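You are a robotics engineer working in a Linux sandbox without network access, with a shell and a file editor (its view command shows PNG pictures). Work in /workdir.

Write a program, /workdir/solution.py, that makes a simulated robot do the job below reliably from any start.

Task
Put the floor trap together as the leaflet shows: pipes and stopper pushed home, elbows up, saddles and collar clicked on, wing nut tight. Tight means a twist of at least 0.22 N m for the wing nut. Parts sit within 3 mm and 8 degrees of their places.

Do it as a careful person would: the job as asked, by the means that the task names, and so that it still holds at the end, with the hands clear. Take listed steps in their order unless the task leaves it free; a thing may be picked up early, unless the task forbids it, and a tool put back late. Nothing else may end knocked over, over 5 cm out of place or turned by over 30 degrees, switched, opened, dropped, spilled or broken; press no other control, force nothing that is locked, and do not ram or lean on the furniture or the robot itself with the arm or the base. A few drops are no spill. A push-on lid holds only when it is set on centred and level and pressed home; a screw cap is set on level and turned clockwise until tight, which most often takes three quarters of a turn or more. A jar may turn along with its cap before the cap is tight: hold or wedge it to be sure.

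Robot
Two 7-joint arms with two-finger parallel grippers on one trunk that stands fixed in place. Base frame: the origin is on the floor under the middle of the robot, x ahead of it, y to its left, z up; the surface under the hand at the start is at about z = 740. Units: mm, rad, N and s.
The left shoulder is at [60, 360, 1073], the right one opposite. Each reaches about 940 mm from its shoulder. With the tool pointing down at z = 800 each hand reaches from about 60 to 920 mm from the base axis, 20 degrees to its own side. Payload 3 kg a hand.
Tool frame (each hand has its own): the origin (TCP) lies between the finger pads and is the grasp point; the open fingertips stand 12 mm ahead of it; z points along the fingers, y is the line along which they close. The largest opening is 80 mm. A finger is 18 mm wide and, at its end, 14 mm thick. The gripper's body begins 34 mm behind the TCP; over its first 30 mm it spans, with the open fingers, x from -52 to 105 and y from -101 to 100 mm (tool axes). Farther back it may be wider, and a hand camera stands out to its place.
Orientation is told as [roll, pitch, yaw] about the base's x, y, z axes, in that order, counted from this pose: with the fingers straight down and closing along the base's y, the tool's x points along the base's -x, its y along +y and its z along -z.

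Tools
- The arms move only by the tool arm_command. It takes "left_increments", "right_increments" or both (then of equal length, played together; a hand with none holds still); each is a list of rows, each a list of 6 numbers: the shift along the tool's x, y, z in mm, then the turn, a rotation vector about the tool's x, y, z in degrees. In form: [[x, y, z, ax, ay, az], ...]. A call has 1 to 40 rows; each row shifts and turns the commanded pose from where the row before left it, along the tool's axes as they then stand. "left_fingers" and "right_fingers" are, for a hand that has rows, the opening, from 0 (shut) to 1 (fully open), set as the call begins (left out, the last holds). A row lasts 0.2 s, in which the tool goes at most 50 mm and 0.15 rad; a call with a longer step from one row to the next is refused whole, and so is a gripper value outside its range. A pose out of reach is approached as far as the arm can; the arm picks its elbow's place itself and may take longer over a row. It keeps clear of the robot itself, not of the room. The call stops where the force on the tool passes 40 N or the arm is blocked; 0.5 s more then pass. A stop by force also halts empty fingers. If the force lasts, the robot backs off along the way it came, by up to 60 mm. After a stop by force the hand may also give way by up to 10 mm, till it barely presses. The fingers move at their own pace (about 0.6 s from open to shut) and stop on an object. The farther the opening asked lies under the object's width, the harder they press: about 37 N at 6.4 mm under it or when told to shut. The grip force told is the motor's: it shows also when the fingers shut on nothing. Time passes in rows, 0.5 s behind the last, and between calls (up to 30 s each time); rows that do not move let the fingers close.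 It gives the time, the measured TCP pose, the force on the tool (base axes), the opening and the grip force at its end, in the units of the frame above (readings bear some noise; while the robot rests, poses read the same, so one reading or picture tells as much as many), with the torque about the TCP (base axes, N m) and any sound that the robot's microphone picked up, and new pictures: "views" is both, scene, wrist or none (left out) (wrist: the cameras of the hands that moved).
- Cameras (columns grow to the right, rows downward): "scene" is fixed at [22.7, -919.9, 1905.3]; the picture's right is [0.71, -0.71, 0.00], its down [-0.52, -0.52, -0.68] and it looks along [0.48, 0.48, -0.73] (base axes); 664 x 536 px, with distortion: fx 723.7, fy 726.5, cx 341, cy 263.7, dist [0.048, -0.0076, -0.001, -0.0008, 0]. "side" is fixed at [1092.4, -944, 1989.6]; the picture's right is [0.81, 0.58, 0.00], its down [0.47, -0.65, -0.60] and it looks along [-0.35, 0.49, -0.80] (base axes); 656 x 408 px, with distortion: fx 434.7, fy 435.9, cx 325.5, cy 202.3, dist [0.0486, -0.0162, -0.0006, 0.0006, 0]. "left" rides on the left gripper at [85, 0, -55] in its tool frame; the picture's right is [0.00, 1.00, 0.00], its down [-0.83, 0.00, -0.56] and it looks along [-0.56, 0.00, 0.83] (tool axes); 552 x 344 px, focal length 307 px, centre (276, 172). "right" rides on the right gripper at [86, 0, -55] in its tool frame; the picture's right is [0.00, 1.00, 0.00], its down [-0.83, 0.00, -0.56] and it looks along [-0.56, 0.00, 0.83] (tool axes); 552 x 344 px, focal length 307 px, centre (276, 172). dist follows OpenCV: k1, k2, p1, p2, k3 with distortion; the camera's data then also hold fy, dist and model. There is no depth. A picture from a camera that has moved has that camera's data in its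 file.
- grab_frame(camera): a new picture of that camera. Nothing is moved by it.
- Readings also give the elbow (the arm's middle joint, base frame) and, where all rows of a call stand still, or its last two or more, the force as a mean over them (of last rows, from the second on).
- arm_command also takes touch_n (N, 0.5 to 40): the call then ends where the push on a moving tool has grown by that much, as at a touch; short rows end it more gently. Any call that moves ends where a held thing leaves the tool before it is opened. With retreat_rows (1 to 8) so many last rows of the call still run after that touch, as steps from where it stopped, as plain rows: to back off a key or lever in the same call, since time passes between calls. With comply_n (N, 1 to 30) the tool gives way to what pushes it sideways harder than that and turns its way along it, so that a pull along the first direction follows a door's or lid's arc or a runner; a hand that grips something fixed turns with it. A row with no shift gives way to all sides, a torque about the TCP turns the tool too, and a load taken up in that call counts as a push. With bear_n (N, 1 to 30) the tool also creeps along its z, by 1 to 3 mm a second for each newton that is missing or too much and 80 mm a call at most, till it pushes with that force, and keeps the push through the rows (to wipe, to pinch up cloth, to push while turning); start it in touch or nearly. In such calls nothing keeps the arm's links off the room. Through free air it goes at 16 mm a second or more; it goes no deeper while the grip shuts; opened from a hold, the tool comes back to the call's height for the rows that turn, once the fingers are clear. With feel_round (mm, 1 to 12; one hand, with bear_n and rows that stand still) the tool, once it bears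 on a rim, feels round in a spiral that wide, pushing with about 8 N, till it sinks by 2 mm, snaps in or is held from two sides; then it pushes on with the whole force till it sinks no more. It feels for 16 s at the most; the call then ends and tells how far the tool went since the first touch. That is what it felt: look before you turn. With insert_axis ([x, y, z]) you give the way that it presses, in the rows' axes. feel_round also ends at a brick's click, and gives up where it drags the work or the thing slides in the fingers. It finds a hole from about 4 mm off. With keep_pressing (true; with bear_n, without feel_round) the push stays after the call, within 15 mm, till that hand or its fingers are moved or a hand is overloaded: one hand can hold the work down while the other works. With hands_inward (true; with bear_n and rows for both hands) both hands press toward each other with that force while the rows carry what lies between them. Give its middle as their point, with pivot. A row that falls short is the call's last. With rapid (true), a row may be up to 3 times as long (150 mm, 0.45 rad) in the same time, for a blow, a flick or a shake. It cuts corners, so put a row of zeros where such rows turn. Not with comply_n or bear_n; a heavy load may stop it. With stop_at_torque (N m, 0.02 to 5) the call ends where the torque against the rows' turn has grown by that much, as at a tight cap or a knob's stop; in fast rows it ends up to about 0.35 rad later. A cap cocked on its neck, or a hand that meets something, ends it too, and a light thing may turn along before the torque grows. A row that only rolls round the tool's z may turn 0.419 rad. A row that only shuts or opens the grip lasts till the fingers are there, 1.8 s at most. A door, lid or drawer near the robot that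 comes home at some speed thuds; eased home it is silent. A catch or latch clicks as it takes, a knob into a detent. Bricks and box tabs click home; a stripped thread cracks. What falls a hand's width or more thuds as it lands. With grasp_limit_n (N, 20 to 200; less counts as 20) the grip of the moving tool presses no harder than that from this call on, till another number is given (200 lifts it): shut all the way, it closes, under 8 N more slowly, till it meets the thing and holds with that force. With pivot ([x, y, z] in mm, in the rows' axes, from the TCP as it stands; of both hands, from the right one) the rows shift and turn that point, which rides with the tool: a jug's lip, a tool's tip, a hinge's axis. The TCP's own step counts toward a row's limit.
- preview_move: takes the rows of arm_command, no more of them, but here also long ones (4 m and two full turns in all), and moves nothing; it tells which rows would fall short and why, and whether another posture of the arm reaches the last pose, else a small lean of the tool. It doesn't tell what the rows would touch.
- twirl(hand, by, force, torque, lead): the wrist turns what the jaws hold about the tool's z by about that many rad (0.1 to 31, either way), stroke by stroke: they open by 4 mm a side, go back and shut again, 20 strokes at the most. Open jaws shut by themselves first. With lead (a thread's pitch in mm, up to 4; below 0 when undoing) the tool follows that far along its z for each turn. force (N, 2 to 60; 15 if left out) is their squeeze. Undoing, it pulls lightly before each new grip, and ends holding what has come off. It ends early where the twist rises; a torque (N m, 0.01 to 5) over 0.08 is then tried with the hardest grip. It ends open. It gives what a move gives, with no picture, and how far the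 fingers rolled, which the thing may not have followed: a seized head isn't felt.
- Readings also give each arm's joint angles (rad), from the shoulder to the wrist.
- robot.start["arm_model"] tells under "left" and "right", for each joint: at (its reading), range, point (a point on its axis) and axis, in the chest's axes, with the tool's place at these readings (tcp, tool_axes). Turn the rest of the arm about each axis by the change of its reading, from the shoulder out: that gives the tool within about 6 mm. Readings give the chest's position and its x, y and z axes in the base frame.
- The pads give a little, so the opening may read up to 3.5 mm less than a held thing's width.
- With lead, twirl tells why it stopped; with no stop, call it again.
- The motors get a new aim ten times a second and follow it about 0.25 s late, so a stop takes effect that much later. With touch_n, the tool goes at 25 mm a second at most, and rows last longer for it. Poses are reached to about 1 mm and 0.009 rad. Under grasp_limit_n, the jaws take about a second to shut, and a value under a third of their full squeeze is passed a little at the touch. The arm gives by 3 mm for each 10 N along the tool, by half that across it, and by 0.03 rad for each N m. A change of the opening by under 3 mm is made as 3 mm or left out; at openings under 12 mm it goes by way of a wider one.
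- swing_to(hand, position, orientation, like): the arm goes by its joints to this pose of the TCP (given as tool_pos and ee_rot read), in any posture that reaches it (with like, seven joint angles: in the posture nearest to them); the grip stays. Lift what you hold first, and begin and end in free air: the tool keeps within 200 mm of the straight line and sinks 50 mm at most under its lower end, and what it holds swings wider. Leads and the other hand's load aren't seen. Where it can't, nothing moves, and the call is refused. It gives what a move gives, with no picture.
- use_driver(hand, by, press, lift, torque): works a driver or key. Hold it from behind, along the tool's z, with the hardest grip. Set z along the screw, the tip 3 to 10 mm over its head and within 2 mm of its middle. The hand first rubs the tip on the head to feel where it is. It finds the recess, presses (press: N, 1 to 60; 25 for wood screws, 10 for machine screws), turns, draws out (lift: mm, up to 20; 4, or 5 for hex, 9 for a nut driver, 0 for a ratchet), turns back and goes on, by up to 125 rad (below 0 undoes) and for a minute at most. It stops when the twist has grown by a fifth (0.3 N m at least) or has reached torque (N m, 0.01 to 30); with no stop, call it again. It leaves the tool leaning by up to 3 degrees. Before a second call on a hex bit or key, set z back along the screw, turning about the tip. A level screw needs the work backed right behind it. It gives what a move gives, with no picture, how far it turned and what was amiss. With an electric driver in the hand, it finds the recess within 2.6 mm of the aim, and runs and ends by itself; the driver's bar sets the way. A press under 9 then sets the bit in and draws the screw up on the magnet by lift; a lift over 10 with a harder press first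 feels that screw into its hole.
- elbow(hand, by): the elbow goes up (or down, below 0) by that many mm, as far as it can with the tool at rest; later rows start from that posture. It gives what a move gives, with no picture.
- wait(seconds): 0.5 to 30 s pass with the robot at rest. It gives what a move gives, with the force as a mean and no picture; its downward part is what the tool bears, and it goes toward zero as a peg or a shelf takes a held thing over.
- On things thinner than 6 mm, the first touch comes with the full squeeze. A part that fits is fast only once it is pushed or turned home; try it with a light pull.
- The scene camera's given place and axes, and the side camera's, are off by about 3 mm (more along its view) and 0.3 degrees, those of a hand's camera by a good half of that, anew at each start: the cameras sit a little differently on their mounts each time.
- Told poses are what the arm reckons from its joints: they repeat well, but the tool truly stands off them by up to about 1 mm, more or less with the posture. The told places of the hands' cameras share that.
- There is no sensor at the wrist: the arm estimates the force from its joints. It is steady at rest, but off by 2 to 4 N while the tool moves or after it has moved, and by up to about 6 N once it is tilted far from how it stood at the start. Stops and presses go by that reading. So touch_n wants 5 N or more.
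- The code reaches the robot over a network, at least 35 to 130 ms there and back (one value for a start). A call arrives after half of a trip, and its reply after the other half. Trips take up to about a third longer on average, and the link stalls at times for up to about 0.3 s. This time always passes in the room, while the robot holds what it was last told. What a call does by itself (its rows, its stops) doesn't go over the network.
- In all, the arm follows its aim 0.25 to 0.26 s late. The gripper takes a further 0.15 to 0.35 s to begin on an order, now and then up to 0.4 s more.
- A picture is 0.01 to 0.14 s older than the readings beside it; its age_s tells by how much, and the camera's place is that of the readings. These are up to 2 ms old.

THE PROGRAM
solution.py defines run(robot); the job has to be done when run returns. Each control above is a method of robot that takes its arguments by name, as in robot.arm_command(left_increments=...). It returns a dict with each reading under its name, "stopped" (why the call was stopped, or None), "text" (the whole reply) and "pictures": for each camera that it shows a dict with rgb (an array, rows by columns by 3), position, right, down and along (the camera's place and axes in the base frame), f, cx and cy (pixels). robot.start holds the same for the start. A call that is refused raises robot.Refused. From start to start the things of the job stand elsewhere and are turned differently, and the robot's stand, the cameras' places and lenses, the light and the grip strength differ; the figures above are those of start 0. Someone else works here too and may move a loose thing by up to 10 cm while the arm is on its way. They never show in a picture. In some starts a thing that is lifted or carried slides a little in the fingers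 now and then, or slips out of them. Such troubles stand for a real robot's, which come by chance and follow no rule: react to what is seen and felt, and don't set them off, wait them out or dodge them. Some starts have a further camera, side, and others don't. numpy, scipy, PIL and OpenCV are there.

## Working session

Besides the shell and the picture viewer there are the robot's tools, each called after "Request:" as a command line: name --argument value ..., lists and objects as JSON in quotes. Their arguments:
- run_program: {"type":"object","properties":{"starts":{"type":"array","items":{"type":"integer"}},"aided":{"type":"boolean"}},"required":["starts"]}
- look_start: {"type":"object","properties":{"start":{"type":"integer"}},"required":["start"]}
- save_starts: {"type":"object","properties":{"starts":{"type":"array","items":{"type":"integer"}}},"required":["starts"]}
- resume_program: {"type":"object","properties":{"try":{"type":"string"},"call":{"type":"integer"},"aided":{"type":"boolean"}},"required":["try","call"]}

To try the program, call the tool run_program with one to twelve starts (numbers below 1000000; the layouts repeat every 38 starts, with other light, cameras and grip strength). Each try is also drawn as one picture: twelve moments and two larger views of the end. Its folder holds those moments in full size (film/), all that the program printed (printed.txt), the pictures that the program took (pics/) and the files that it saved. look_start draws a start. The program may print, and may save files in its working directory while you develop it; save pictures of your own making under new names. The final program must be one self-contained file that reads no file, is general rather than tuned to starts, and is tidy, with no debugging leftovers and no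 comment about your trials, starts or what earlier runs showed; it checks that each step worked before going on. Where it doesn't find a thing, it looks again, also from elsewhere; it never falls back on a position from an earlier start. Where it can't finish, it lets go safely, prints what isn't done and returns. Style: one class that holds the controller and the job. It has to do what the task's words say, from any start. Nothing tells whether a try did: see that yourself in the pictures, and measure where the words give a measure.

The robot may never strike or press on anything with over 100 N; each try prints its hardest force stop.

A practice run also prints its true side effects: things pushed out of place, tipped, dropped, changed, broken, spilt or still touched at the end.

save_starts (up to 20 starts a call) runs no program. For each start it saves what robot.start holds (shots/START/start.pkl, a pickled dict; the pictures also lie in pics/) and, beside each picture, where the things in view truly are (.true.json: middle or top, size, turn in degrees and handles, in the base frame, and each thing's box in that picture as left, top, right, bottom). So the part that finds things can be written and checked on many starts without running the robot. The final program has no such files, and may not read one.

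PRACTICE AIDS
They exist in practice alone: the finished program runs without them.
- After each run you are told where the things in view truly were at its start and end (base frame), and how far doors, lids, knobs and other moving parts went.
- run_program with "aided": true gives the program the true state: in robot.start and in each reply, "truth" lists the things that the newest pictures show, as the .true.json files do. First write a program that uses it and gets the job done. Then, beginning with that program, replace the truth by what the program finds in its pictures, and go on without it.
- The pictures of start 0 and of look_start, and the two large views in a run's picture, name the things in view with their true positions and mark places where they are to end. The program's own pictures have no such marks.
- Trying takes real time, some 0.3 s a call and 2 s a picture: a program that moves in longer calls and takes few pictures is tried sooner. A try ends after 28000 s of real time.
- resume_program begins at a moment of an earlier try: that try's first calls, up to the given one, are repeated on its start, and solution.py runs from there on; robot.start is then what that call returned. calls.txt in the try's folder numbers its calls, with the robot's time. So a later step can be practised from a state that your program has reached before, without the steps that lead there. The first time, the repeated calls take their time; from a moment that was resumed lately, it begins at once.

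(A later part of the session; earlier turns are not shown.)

```bash
cd /workdir && cat src/p4_vision.py src/p5_find.py
```

```text
# ---------------------------------------------------------------- fitting models to the edges in pictures

def make_view(picture, tool, camera, width):
    rgb = cv2.GaussianBlur(np.asarray(picture["rgb"], np.float32), (0, 0), 0.7) + 12
    return Record(tool=tool, pose=tool @ camera, f=picture["f"], centre=np.array([picture["cx"], picture["cy"]]) - 0.5,
                  size=np.array(rgb.shape[1::-1]), rgb=rgb, likeness={}, fingers=placed(finger_solids(width), tool),
                  slopes=[cv2.Sobel(rgb, -1, dx, 1 - dx, scale=0.125) for dx in (1, 0)])


def project(view, points):
    """Pixels and depths of points, and which of them lie within the picture."""
    seen = (points - view.pose[:3, 3]) @ view.pose[:3, :3]
    depth = np.maximum(seen[..., 2], 1.0)
    pixels = view.centre + view.f * seen[..., :2] / depth[..., None]
    return pixels, depth, (depth > 20) & np.all((pixels > 2) & (pixels < view.size - 3), axis=-1)


def sample(image, pixels):
    pixels = pixels.astype(np.float32)
    return cv2.remap(image, pixels[..., 0], pixels[..., 1], cv2.INTER_LINEAR, borderMode=cv2.BORDER_REPLICATE)


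def visible_edges(view, solids, others):
    """The model's edge points that a view shows: each with its pixel, its outward normal there, and a weight."""
    eye = view.pose[:3, 3]
    away = np.median([norm(s.at[:3, 3] - eye) for s in solids])
    points, tangents = outline(solids, eye, np.clip(4 * away / view.f, 1.2, 5))
    inside = project(view, points)[2]
    points, tangents = points[inside], tangents[inside]
    rays = points - eye
    sides, length = unit(np.cross(rays, tangents)), norm(rays)
    one, other = (first_hit(solids, eye, rays + k * sides) for k in (0.7, -0.7))
    sides[other > one] *= -1
    beyond = np.maximum(one, other) * length - length
    free = (first_hit(others, eye, rays, -1.0) * length > length - 4) & (first_hit(view.fingers, eye, rays, -1.5) > 1)
    creased = np.abs(one + other - 2) * length > 0.45
    keep = free & creased & (beyond > -1.5) & (norm(np.cross(unit(rays), tangents)) > 0.25)
    points, tangents, sides = points[keep], tangents[keep], sides[keep]
    pixels, depth, _ = project(view, points)
    normals = unit(project(view, points + 0.1 * tangents)[0] - pixels)[:, ::-1] * [1, -1]
    gain = 10 * np.sum((project(view, points + 0.1 * sides)[0] - pixels) * normals, 1, keepdims=True)
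    _, patch, crowd = np.unique(pixels // 3 @ (1, 1000), return_inverse=True, return_counts=True)
    rim = beyond[keep] > 5
    return Record(points=points, pixels=pixels, normals=normals * np.sign(gain), rates=sides * np.abs(gain), rim=rim,
                  weights=np.where(rim, 1.0, 0.35) / crowd[patch], slack=np.hypot(0.6, 0.25 * view.f / depth))


def edge_peaks(view, edges, steps):
    """Across each edge point, at these offsets in pixels: how clear an edge peaks there, and exactly where."""
    at = edges.pixels[:, None] + edges.normals[:, None] * steps[:, None]
    dx, dy = (sample(slope, at) for slope in view.slopes)
    nx, ny = edges.normals.T[:, :, None, None]
    across, along = norm(dx * nx + dy * ny), norm(dy * nx - dx * ny)
    before, after = np.roll(across, 1, 1), np.roll(across, -1, 1)
    strength = (across - 1.5 * along) / sample(view.rgb, at).mean(2) - 0.008
    strength = np.maximum(strength, 0) * (across >= before) * (across > after)
    strength[:, [0, -1]] = 0
    offset = 0.5 * (after - before) / np.maximum(2 * across - before - after, 1e-6)
    return strength / (strength + 0.03), steps + np.clip(offset, -0.5, 0.5) * (steps[1] - steps[0])


def best_offsets(clarity, places, rates, weights, slack, prior, generator):
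    """The motion, in standard deviations, that brings most edge points onto peaks: by annealed random search."""
    count, middle = rates.shape[1], places.shape[1] // 2
    mean, spread = np.zeros(count), np.eye(count) * 1.2
    rows = np.arange(len(rates))[:, None] * places.shape[1]
    for stage in range(6):
        tolerance = max(1.0, 0.22 * np.median(norm(rates @ spread))) / 0.7
        blurred = clarity.astype(np.float32)
        for _ in range(3):
            wider = cv2.GaussianBlur(clarity.astype(np.float32), (0, 1), tolerance, borderType=cv2.BORDER_CONSTANT)
            blurred = np.minimum(wider * tolerance * 2.5, cv2.dilate(blurred, np.ones((1, 2 * int(tolerance) + 1))))
        tries = mean + generator.standard_normal((900 if stage == 0 else 300, count)) @ spread.T
        tries[0], tries[1] = mean, 0
        columns = np.clip(rates @ tries.T / 0.7 + middle + 0.5, 0, 2 * middle).astype(int)
        scores = weights @ blurred.ravel()[rows + columns] / weights.sum() - prior * np.sum((tries - 0) ** 2, 1)
        best = tries[np.argsort(-scores)[:20]]
        mean = best[0]
        spread = np.linalg.cholesky((best - mean).T @ (best - mean) / 20 + 0.05 * spread @ spread.T)
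    return mean


def fit(solids, pose, frame, leeway, views, others=(), rounds=3):
    """Moves a model, by about so many mm and degrees in a frame's axes, till its edges lie on those in the views."""
    leeway = np.array(leeway, float)
    free, total, generator = leeway > 0, np.zeros(6), np.random.default_rng(0)
    result = Record(pose=pose, quality=0.0, seen=0.0, moved=total, information=np.zeros((6, 6)))
    for stage in range(rounds):
        model = placed(solids, result.pose)
        sights = [(view, visible_edges(view, model, others)) for view in views]
        sights = [(view, edges) for view, edges in sights if len(edges.points) > 3]
        if not sights:
            result.quality = 0.0
            break
        points, push, weights, slack = (np.concatenate([getattr(edges, name) for _, edges in sights])
                                        for name in ("points", "rates", "weights", "slack"))
        twist = np.radians(np.cross(points - frame[:3, 3] - frame[:3, :3] @ total[:3], push))
        full = np.c_[push @ frame[:3, :3], twist @ frame[:3, :3]]
        rates, scale = (full * leeway)[:, free], (1.0, 0.25, 0.0)[min(stage, 2)]
        steps = 0.7 * np.arange(-(reach := int(np.clip(3.5 * scale * norm(rates).max(), 7, 90))), reach + 1)
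        clarity, places = map(np.vstack, zip(*(edge_peaks(view, edges, steps) for view, edges in sights)))
        step = np.zeros(free.sum())
        if scale:
            few = slice(None, None, 1 + len(rates) // 350)
            step = scale * best_offsets(clarity[few], places[few], scale * rates[few], weights[few], slack[few],
                                        0.004 * scale ** 2, generator)
        for width in (1.6, 1.3, 1.0, 1.0):
            gaps = places - (rates @ step)[:, None]
            support = clarity * np.exp(-0.5 * (gaps / (width * slack[:, None])) ** 2)
            pick = np.arange(len(gaps)), support.argmax(1)
            trust = weights * support[pick] / slack ** 2 * min(0.3, 60 / len(rates))
            normal = (rates.T * trust) @ rates + np.eye(len(step))
            step += np.linalg.solve(normal, rates.T @ (trust * gaps[pick]) - step - total[free] / leeway[free])
        total[free] += step * leeway[free]
        result = Record(pose=frame @ nudge(total) @ inverse(frame) @ pose, quality=weights @ support[pick] / weights.sum(),
                        seen=weights.sum(), moved=total, information=(full.T * trust) @ full)
    return result


def calibrate(views, trap):
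    """From one hand's views of the trap: where its camera truly sits on the tool, and where the trap stands."""
    mount, doubt = np.zeros(6), np.array([3, 3, 3, 0.2, 0.2, 0.2, 9, 9, 0.5, 0.02, 0.02, 3])
    for leeway in ([4, 4, 4, 0.4, 0.4, 1.0], [1.5, 1.5, 1.5, 0.4, 0.4, 0.5]):
        frame = trap @ shift(z=40)
        normal = np.diag(doubt ** -2.0)
        pull = -normal @ np.r_[mount, 0, 0, trap[2, 3] - TABLE - BOARD, 0, 0, 0]
        for view in views:
            view.pose = view.tool @ CAMERA @ nudge(mount)
            found = fit(KINDS["trap"].solids, trap, frame, leeway, [view])
            if found.quality > 0.25 and found.seen > 300:
                camera = inverse(frame) @ view.pose
                effect = np.transpose([difference(np.eye(4), camera @ nudge(e) @ inverse(camera)) for e in np.eye(6) / 100])
                rates = np.c_[-100 * effect, np.eye(6)]
                noise = np.linalg.inv(found.information + 0.01 * np.eye(6)) + np.diag([0.25] * 3 + [0.05] * 3) ** 2
                normal += rates.T @ np.linalg.solve(noise, rates)
                pull += rates.T @ np.linalg.solve(noise, found.moved)
        step = np.linalg.solve(normal, pull)
        mount, trap = mount + step[:6], trap @ shift(*step[6:9]) @ turn(Z, step[11])
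    return CAMERA @ nudge(mount), trap


# ---------------------------------------------------------------- finding things by their colours

CELL, LAYER, CORNER, CELLS = 4.0, 6.0, np.array([380.0, -780.0]), (190, 390)  # the grid over the table
SPOTS = lattice(*(a + CELL * np.arange(n) for a, n in zip(CORNER, CELLS)), [TABLE]).reshape(*CELLS, 3)
ANY = (-9, 9)
COLOURS = {  # against the table's wood: the ranges of greyness, redness, brightness and gloom
    "pale": ((0.19, 0.55), (-1, 0.0), (-0.9, 9), ANY),
    "grey": ((0.15, 0.55), (-1, 0.0), (-9, 0.45), ANY),
    "black": ((-9, 0.55), (-1, 0.05), (-9, 0.3), (0.25, 9)),
    "blue": ((0.47, 9), (-1, 0.0), ANY, ANY),
    "red": (ANY, (0.25, 9), ANY, ANY),
    "brass": ((-9, -0.2), (-1, 0.3), ANY, ANY),
    "brown": ((-0.04, 0.17), (0.022, 0.2), (-9, 0.2), ANY),
}


def tones(rgb):
    red, green, blue = np.moveaxis(np.log(rgb), -1, 0)
    brightness = (red + green + blue) / 3
    return np.stack([blue - red, red - green, brightness, blue - red - brightness / 5], -1)


def wood_tones(views):
    """The tones of the table, which fills most of these views."""
    grid = lattice(np.arange(500, 950, 8.0), np.arange(-600, 600, 8.0), [TABLE])
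    pixels = [(view, *project(view, grid)) for view in views]
    found = np.vstack([tones(sample(view.rgb, at[inside][None])[0]) for view, at, _, inside in pixels if inside.any()])
    return np.median(found[found[:, 0] < np.percentile(found[:, 0], 55)], 0)


def likeness(view, colour):
    """For each pixel, from 0 to 1, how much it looks like the colour."""
    if colour not in view.likeness:
        low, high = np.transpose(COLOURS[colour])
        tone = tones(view.rgb) - view.wood
        inside = np.minimum(tone - low, high - tone) / [0.1, 0.05, 0.4, 0.1]
        view.likeness[colour] = np.clip(0.5 + inside.min(-1), 0, 1).astype(np.float32)
    return view.likeness[colour]


def uncovered(view, solids):
    """A picture that is 0 where the fingers or these solids show, and 1 elsewhere."""
    mask = np.ones(view.rgb.shape[:2], np.float32)
    for solid in (*view.fingers, *solids):
        pixels, depth, inside = project(view, outline([solid], view.pose[:3, 3], 8)[0])
        if inside.any():
            hull = cv2.convexHull(pixels[depth > 20].round().astype(np.int32))
            cv2.fillConvexPoly(mask, hull, 0)
    return cv2.erode(mask, np.ones((3, 3)))


def colour_volume(views, colour, known, layers):
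    """For the cells of each layer over the table: how well the views that see them agree on the colour there."""
    sums = np.zeros((layers, *CELLS, 2), np.float32)
    for view in views:
        free = uncovered(view, known)
        image = np.dstack([likeness(view, colour) * free, free])
        lens = np.array([[view.f, 0, view.centre[0]], [0, view.f, view.centre[1]], [0, 0, 1]]) @ inverse(view.pose)[:3]
        for k in range(layers):
            plane = lens @ [[0, CELL, CORNER[0]], [CELL, 0, CORNER[1]], [0, 0, TABLE + (k + 0.5) * LAYER], [0, 0, 1]]
            depth = plane[2, 0] * np.arange(CELLS[1]) + plane[2, 1] * np.arange(CELLS[0])[:, None] + plane[2, 2]
            layer = cv2.warpPerspective(image, plane, CELLS[::-1], flags=cv2.INTER_LINEAR | cv2.WARP_INVERSE_MAP)
            sums[k] += layer * np.where(depth > 20, (300 / np.maximum(depth, 200)) ** 2, 0).astype(np.float32)[..., None]
    return (sums[..., 0] / (sums[..., 1] + 0.25)) ** 2


def stencil(solids, count=140):
    """Points inside a resting model, its pipes filled, and points just around it, low enough to lie within the layers."""
    solids = [tube(0, s.outer, s.low, s.high, s.at) if s.corners is None and s.inner < 30 else s for s in solids]
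    edges = outline(solids, 1000 * Z, 10)[0]
    low, high = edges.min(0) - [14, 14, 0], np.minimum(edges.max(0) + [14, 14, 0], [999, 999, 83])
    points = np.random.default_rng(0).uniform(np.maximum(low, [-999, -999, 0]), high, (20000, 3))
    gaps = distance(solids, points)
    return points[gaps < 0.5][:count], points[(gaps > 5) & (gaps < 13)][:count]


def guesses(kind, resting, yaws, volume, floor, allowed, count):
    """The poses, on a floor this high over the table, at which the kind's shape best fills its colour's volume."""
    inside, around = stencil(placed(kind.solids, resting))
    points = np.vstack([inside, around])
    weights = np.r_[np.full(len(inside), 1 / len(inside)), np.full(len(around), -0.7 / len(around))].astype(np.float32)
    rows, columns = np.nonzero(allowed)
    a, b, c, d = rows.min(), rows.max() + 1, columns.min(), columns.max() + 1
    padded, scores = np.pad(volume, ((0, 0), (70, 70), (70, 70))), []
    for yaw in yaws:
        cells = (apply(shift(z=floor) @ turn(Z, yaw), points) / [CELL, CELL, LAYER] + [70.5, 70.5, 0]).astype(int)
        scores.append(sum(w * padded[k, a + i:b + i, c + j:d + j] for w, (i, j, k) in zip(weights, cells)))
    scores, found = np.array(scores) * allowed[a:b, c:d], []
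    for _ in range(count):
        k, i, j = np.unravel_index(scores.argmax(), scores.shape)
        if scores[k, i, j] > 0.01:
            found.append((scores[k, i, j], shift(*SPOTS[a + i, c + j] + floor * Z) @ turn(Z, yaws[k]) @ resting))
        scores[np.arange(k - 2, k + 3) % len(yaws), max(i - 4, 0):i + 5, max(j - 4, 0):j + 5] = 0
    return found


def contrast(solids, colour, views, others):
    """How much more of the colour the views show just inside the model's outline than just outside it."""
    gains = [np.zeros(1)]
    for view in views:
        edges = visible_edges(view, solids, others)
        if (rim := edges.rim).any():
            steps = edges.normals[rim, None] * edges.slack[rim, None, None] * np.array([-2.6, 2.6])[:, None]
            gains.append(sample(likeness(view, colour), edges.pixels[rim, None] + steps) @ [1, -1])
    return np.concatenate(gains).mean()


def best_views(views, point, others, count):
    """The views that show a point nearest and unhidden."""
    def rank(view):
        eye, (pixel, depth, inside) = view.pose[:3, 3], project(view, point)
        hidden = first_hit([*view.fingers, *others], eye, (point - eye)[None])[0] < 0.9
        return depth * (1 + (np.abs(pixel - view.centre) / view.centre).max() ** 4) + 1e3 * hidden + 1e4 * (not inside)

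    return sorted(views, key=rank)[:count]


def settle(kind, pose, views, others, leeway, rounds=3, tilting=False):
    """Fits a thing that rests on a level surface, or one that may also tilt and rise, and rates the fit."""
    middle = middle_of(kind, pose)
    spin = 140 * leeway / max(50.0, norm(np.ptp(kind.points, axis=0)))
    leeway = [leeway, leeway, 0.5 * leeway * tilting, spin * tilting, spin * tilting, spin * (tilting or len(kind.yaws) > 1)]
    ends = [middle] if kind.pinches else [middle + side * kind.points[:, 1].max() * pose[:3, 1] for side in (-0.9, 0.9)]
    views = [view for end in ends for view in best_views(views, np.minimum(end, (np.inf, np.inf, TABLE + 50)), others, 4)]
    found = fit(kind.solids, pose, shift(*middle), leeway, views, others, rounds)
    found.score = found.quality + 0.5 * contrast(placed(kind.solids, found.pose), kind.colour, views, others)
    return found


def refine(kind, pose, views, others, tilting=False):
    """The best of the fits that start from a pose, with the thing turned about and, if it is large, moved sideways."""
    middle, leeway = shift(*middle_of(kind, pose)), 3 if kind.pinches else 6
    tries = [middle @ turn(Z, yaw) @ inverse(middle) @ pose for yaw in kind.yaws if yaw % (45 if kind.pinches else 180) == 0]
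    if tilting:
        tries += [pose @ turn(axis, by) for axis in (X, Y, Z) for by in (20, -20, 45, -45, 90, -90, 180)]
    if not kind.pinches:
        tries = [pose @ shift(y=y) for pose in tries for y in range(-120, 121, 24)]
    best = max((settle(kind, pose, views, others, leeway, 2, tilting) for pose in tries), key=lambda found: found.score)
    return settle(kind, best.pose, views, others, 1.5, 3, tilting)


def overlap(kind, pose, solids):
    """The share of a model's outline that lies within these solids."""
    return np.mean(distance(solids, apply(pose, kind.points)) < -1.5)


def search(kind, views, known, floors, count=1, fallen=False):
    """The best rated places, apart from each other, where things of a kind rest or, if fallen, lie anyhow.
    The floors tell, for each height over the table, the cells at which a thing may stand at that height."""
    volume = colour_volume(views, kind.colour, known, 16)
    lies, yaws, each = (tumbles(kind), range(0, 360, 15), 2) if fallen else (kind.rests, kind.yaws, 3 + 4 * count)
    tries = [guess for resting in lies for floor, allowed in floors.items() if allowed.any()
             for guess in guesses(kind, resting, yaws, volume, floor, allowed, each)]
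    tries = [pose for _, pose in sorted(tries, key=lambda guess: -guess[0])[:6 + 6 * count + 48 * fallen]]
    leeway, fits = 4 if kind.pinches else 15, []
    for _ in range(2):
        fits += [settle(kind, pose, views, known, leeway, 2, fallen) for pose in tries]
        fits.sort(key=lambda found: -found.score)
        tries = [found.pose for found in fits[:1 + 2 * count + 9 * fallen]]
    places, taken = [], list(known)
    for found in fits:
        apart = all(norm(middle_of(kind, found.pose) - middle_of(kind, other.pose)) > 36 for other in places)
        if len(places) < count and apart and overlap(kind, found.pose, taken) < 0.03:
            places.append(refine(kind, found.pose, views, known, fallen))
            taken += placed(kind.solids, places[-1].pose)
    for view in views:
        view.likeness.clear()
    return places
```

```bash
cd /workdir && cat src/p[1-7]*.py > tmp/final.py && awk 'length>120' tmp/final.py | wc -l; awk 'length>130' tmp/final.py | wc -l; python3 -c "import black" 2>&1; python3 -c "import yapf" 2>&1;  python3 -c "import autopep8" 2>&1; for f in src/p[1-7]*.py; do awk -v f=$f 'length>120{print substr(f,6,1)":"NR": "$0}' $f; done
```

```text
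52
9
Traceback (most recent call last):
  File "<string>", line 1, in <module>
    import black
ModuleNotFoundError: No module named 'black'
Traceback (most recent call last):
  File "<string>", line 1, in <module>
    import yapf
ModuleNotFoundError: No module named 'yapf'
Traceback (most recent call last):
  File "<string>", line 1, in <module>
    import autopep8
ModuleNotFoundError: No module named 'autopep8'
2:7: CAMERA = shift(85, 0, -55) @ turn(Y, -34.2) @ turn(Z, 90)  # the hand's camera in the tool's frame, but for its mount's error
3:39:     return [prism(profile, -half, half, turn(Z, a) @ ACROSS) for a in (0, 180) for profile, half in ((tip, 9), (root, 10.5))]
3:51: def kind(solids, colour, rests, pinches=(), count=1, yaws=range(0, 360, 15), twins=turns(Z, 360), holder=(), slides=False):
3:54:     return Record(solids=solids, colour=colour, rests=np.array(rests), lies=np.array(rests[bool(holder):]), pinches=pinches, count=count, yaws=np.array(yaws),
3:71:         [pinch(shift(z=z) @ turn(Z, a), 47, (z - 19) / 12 + abs(a) / 30) for z in (19, 31, 43) for a in (0, 30, -30, 90)]
3:93:         [tube(0, 17, 0, 3), tube(0, 19.8, 2.6, 14), tube(0, 23.5, 14, 17), box(-14.7, 14.7, -5.8, 5.8, 17, 32.6)], "red", [rest(0)],
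3:94:         [pinch(shift(z=z) @ turn(Z, a), width, (z - 27) / 10 + a / 200) for z in (27, 30.5) for a, width in ((0, 12), (90, 30))]
3:140:     return Record(kind=KINDS[name], name=name, seats=np.array([seat for seat, _ in seats]), costs=[cost for _, cost in seats],
3:141:                   way=way, depth=depth, force=force, anvil=anvil, spread=spread, snaps=snaps, lean=lean, span=span, drop=drop,
4:117:         result = Record(pose=frame @ nudge(total) @ inverse(frame) @ pose, quality=weights @ support[pick] / weights.sum(),
4:134:                 effect = np.transpose([difference(np.eye(4), camera @ nudge(e) @ inverse(camera)) for e in np.eye(6) / 100])
5:65:             sums[k] += layer * np.where(depth > 20, (300 / np.maximum(depth, 200)) ** 2, 0).astype(np.float32)[..., None]
5:70:     """Points inside a resting model, its pipes filled, and points just around it, low enough to lie within the layers."""
5:124:     leeway = [leeway, leeway, 0.5 * leeway * tilting, spin * tilting, spin * tilting, spin * (tilting or len(kind.yaws) > 1)]
5:126:     views = [view for end in ends for view in best_views(views, np.minimum(end, (np.inf, np.inf, TABLE + 50)), others, 4)]
5:135:     tries = [middle @ turn(Z, yaw) @ inverse(middle) @ pose for yaw in kind.yaws if yaw % (45 if kind.pinches else 180) == 0]
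6:28:     return np.moveaxis(np.clip((points[..., :2] - ORIGIN) / FINE + 0.5, 0, np.subtract(EXTENT, 1)).astype(np.int32), -1, 0)
6:65:     return points @ tools[:, :3, :3].transpose(0, 2, 1) + tools[:, None, :3, 3], 1 * (np.arange(points.shape[1]) < len(BODY))
6:87:                      lattice((8, -8, 15, -15), (0, 9, -9, 18, -18), (0, 0.7, -0.7))])  # degrees of roll and yaw, and an offset
6:99:         kind.grips = Record(**{name: np.array([getattr(g, name) for g in grips]) for name in ("tool", "width", "opening", "cost")})
6:143:     costs[row, column] += tool_costs(chain, poses[row] @ grips.tool[column], ground, grips.opening[column], grips.width[column])
6:164:     """The cost of taking a part where it rests, for each swerve, arm and grip; swerves count only where they are needed."""
6:183:     entries = [holding_costs(chain, goal.kind, entries, np.isfinite(costs), ground) for chain, costs in zip(chains, seats)]
6:213:     return Record(thing=thing, cost=totals[arm, end, grip], arm=arm, grip=grip, swerve=SWERVES[takes[:, arm, grip].argmin()],
6:218:     """The first leg of the cheapest way home by way of one or more of the stops; so many grips of each sort are tried."""
6:221:     bare = crowding(relief([]), *hand_points((rests[:, None] @ grips.tool).reshape(-1, 4, 4), np.tile(grips.opening, len(rests))))
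6:222:     handy = cheapest(np.sum(bare.reshape(len(rests), -1) + [own_costs(kind, pose) for pose in rests], 0) + grips.cost, choice)
6:265:         lies = [lie(kind, apply(turn(unit(np.cross(up, aim)), share * angle(up, aim)), up)) for aim in kind.lies[:, 2, :3]]
6:267:         holds = np.array([holding_costs(chain, kind, stops, np.isfinite(take), ground) for chain, take in zip(chains, takes.min(0))])
6:286:             costs += [holding_costs(chain, ring, shift(*length * way) @ ends, np.isfinite(cost), ground) for chain, cost in zip(chains, costs)]
6:289:                 best = min(best, Record(cost=costs.min(), costs=costs, ends=ends, haul=length * way, load=thing), key=cost_of)
6:296:     tools = np.array([at @ turn(Y, lean) @ DOWN @ flip for at in around for lean in range(-60, 61, 15) for flip in turns(Z, 180)])
7:9:           (720, 130, 1070, 0, 15), (540, 120, 1080, 0, 18)]  # x, y, z, yaw and pitch of the left hand; the right mirrors it
7:77:         """Leads the fingers straight from pose to pose, by so many mm and degrees a row; tells whether they got there."""
7:139:             points = np.concatenate([points, [apply(tool @ inverse(arm.grip), arm.held.kind.points) for tool in tools]], 1)
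7:143:         needed = np.pad(np.maximum(tools[:, 2, 3] - room, np.interp(shares, (0, 1), (start[2, 3], target[2, 3]))), 1, "edge")
7:155:                 self.command(arm, "swing_to", hand=arm.hand, position=arm.aim[:3, 3].tolist(), orientation=angles.tolist(),
7:183:         return self.looks(arm, [shift(x + offset, arm.side * (y + offset), z) @ turn(Z, arm.side * yaw + offset) @ turn(Y, pitch) @ DOWN
7:198:         return [s for t in self.things if not t.lost and all(t is not w for w in without) for s in placed(t.kind.solids, t.pose)]
7:244:         allowed = (inset(BENCH, self.trap, SPOTS) > 0) & (SPOTS[..., 0] < 1020 if near is None else norm(SPOTS - near) < 220)
7:245:         return search(kind, views, self.scenery(), {0: allowed & (on_board < 25), BOARD: allowed & (on_board > -10)}, count, fallen)
7:249:         self.things = [Record(name=name, kind=kind, pose=None, goal=None, lost=True, loose=bool(kind.pinches), judged=None,
7:279:                     fits += [refine(kind, guess, views, self.scenery(), True), *self.search(kind, views, 1, True, point)]
7:313:                 found = max(found, refine(thing.kind, thing.pose, [view], others), key=lambda fit: fit.score + 0.1 * (fit is found))
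7:332:         """Lifts the held part, out of its seat if it is partly in. Tells whether it came, or else withstood the pull."""
7:401:         """Slides a part in till it is nearly home, feeling round where it meets the rim; backs off if it doesn't go in."""
7:414:         """Pushes, a little harder each time, till something snaps, the force is reached or the fingers slide past the end."""
7:431:             return self.move(arm, *(shift(*nut[:3, 3]) @ turn(Z, -share * degrees) @ shift(*share * rise * Z - nut[:3, 3])
7:543:         return detour(self.chains, thing, takes, seating_costs(self.chains, goal, self.ground).min(1), np.array(stops), later)
7:557:         return self.route(thing, goal.seats, seating_costs(self.chains, goal, self.map_without(thing, *without)), *without)
7:567:                 now, then = (taking_costs(self.chains, thing.kind, thing.pose, relief(built + more)).min() for more in ([], before))
7:588:                 if planner(thing, other).cost < min(leg.cost - 15, 99) and np.isfinite((away := self.aside(other)).cost):
```

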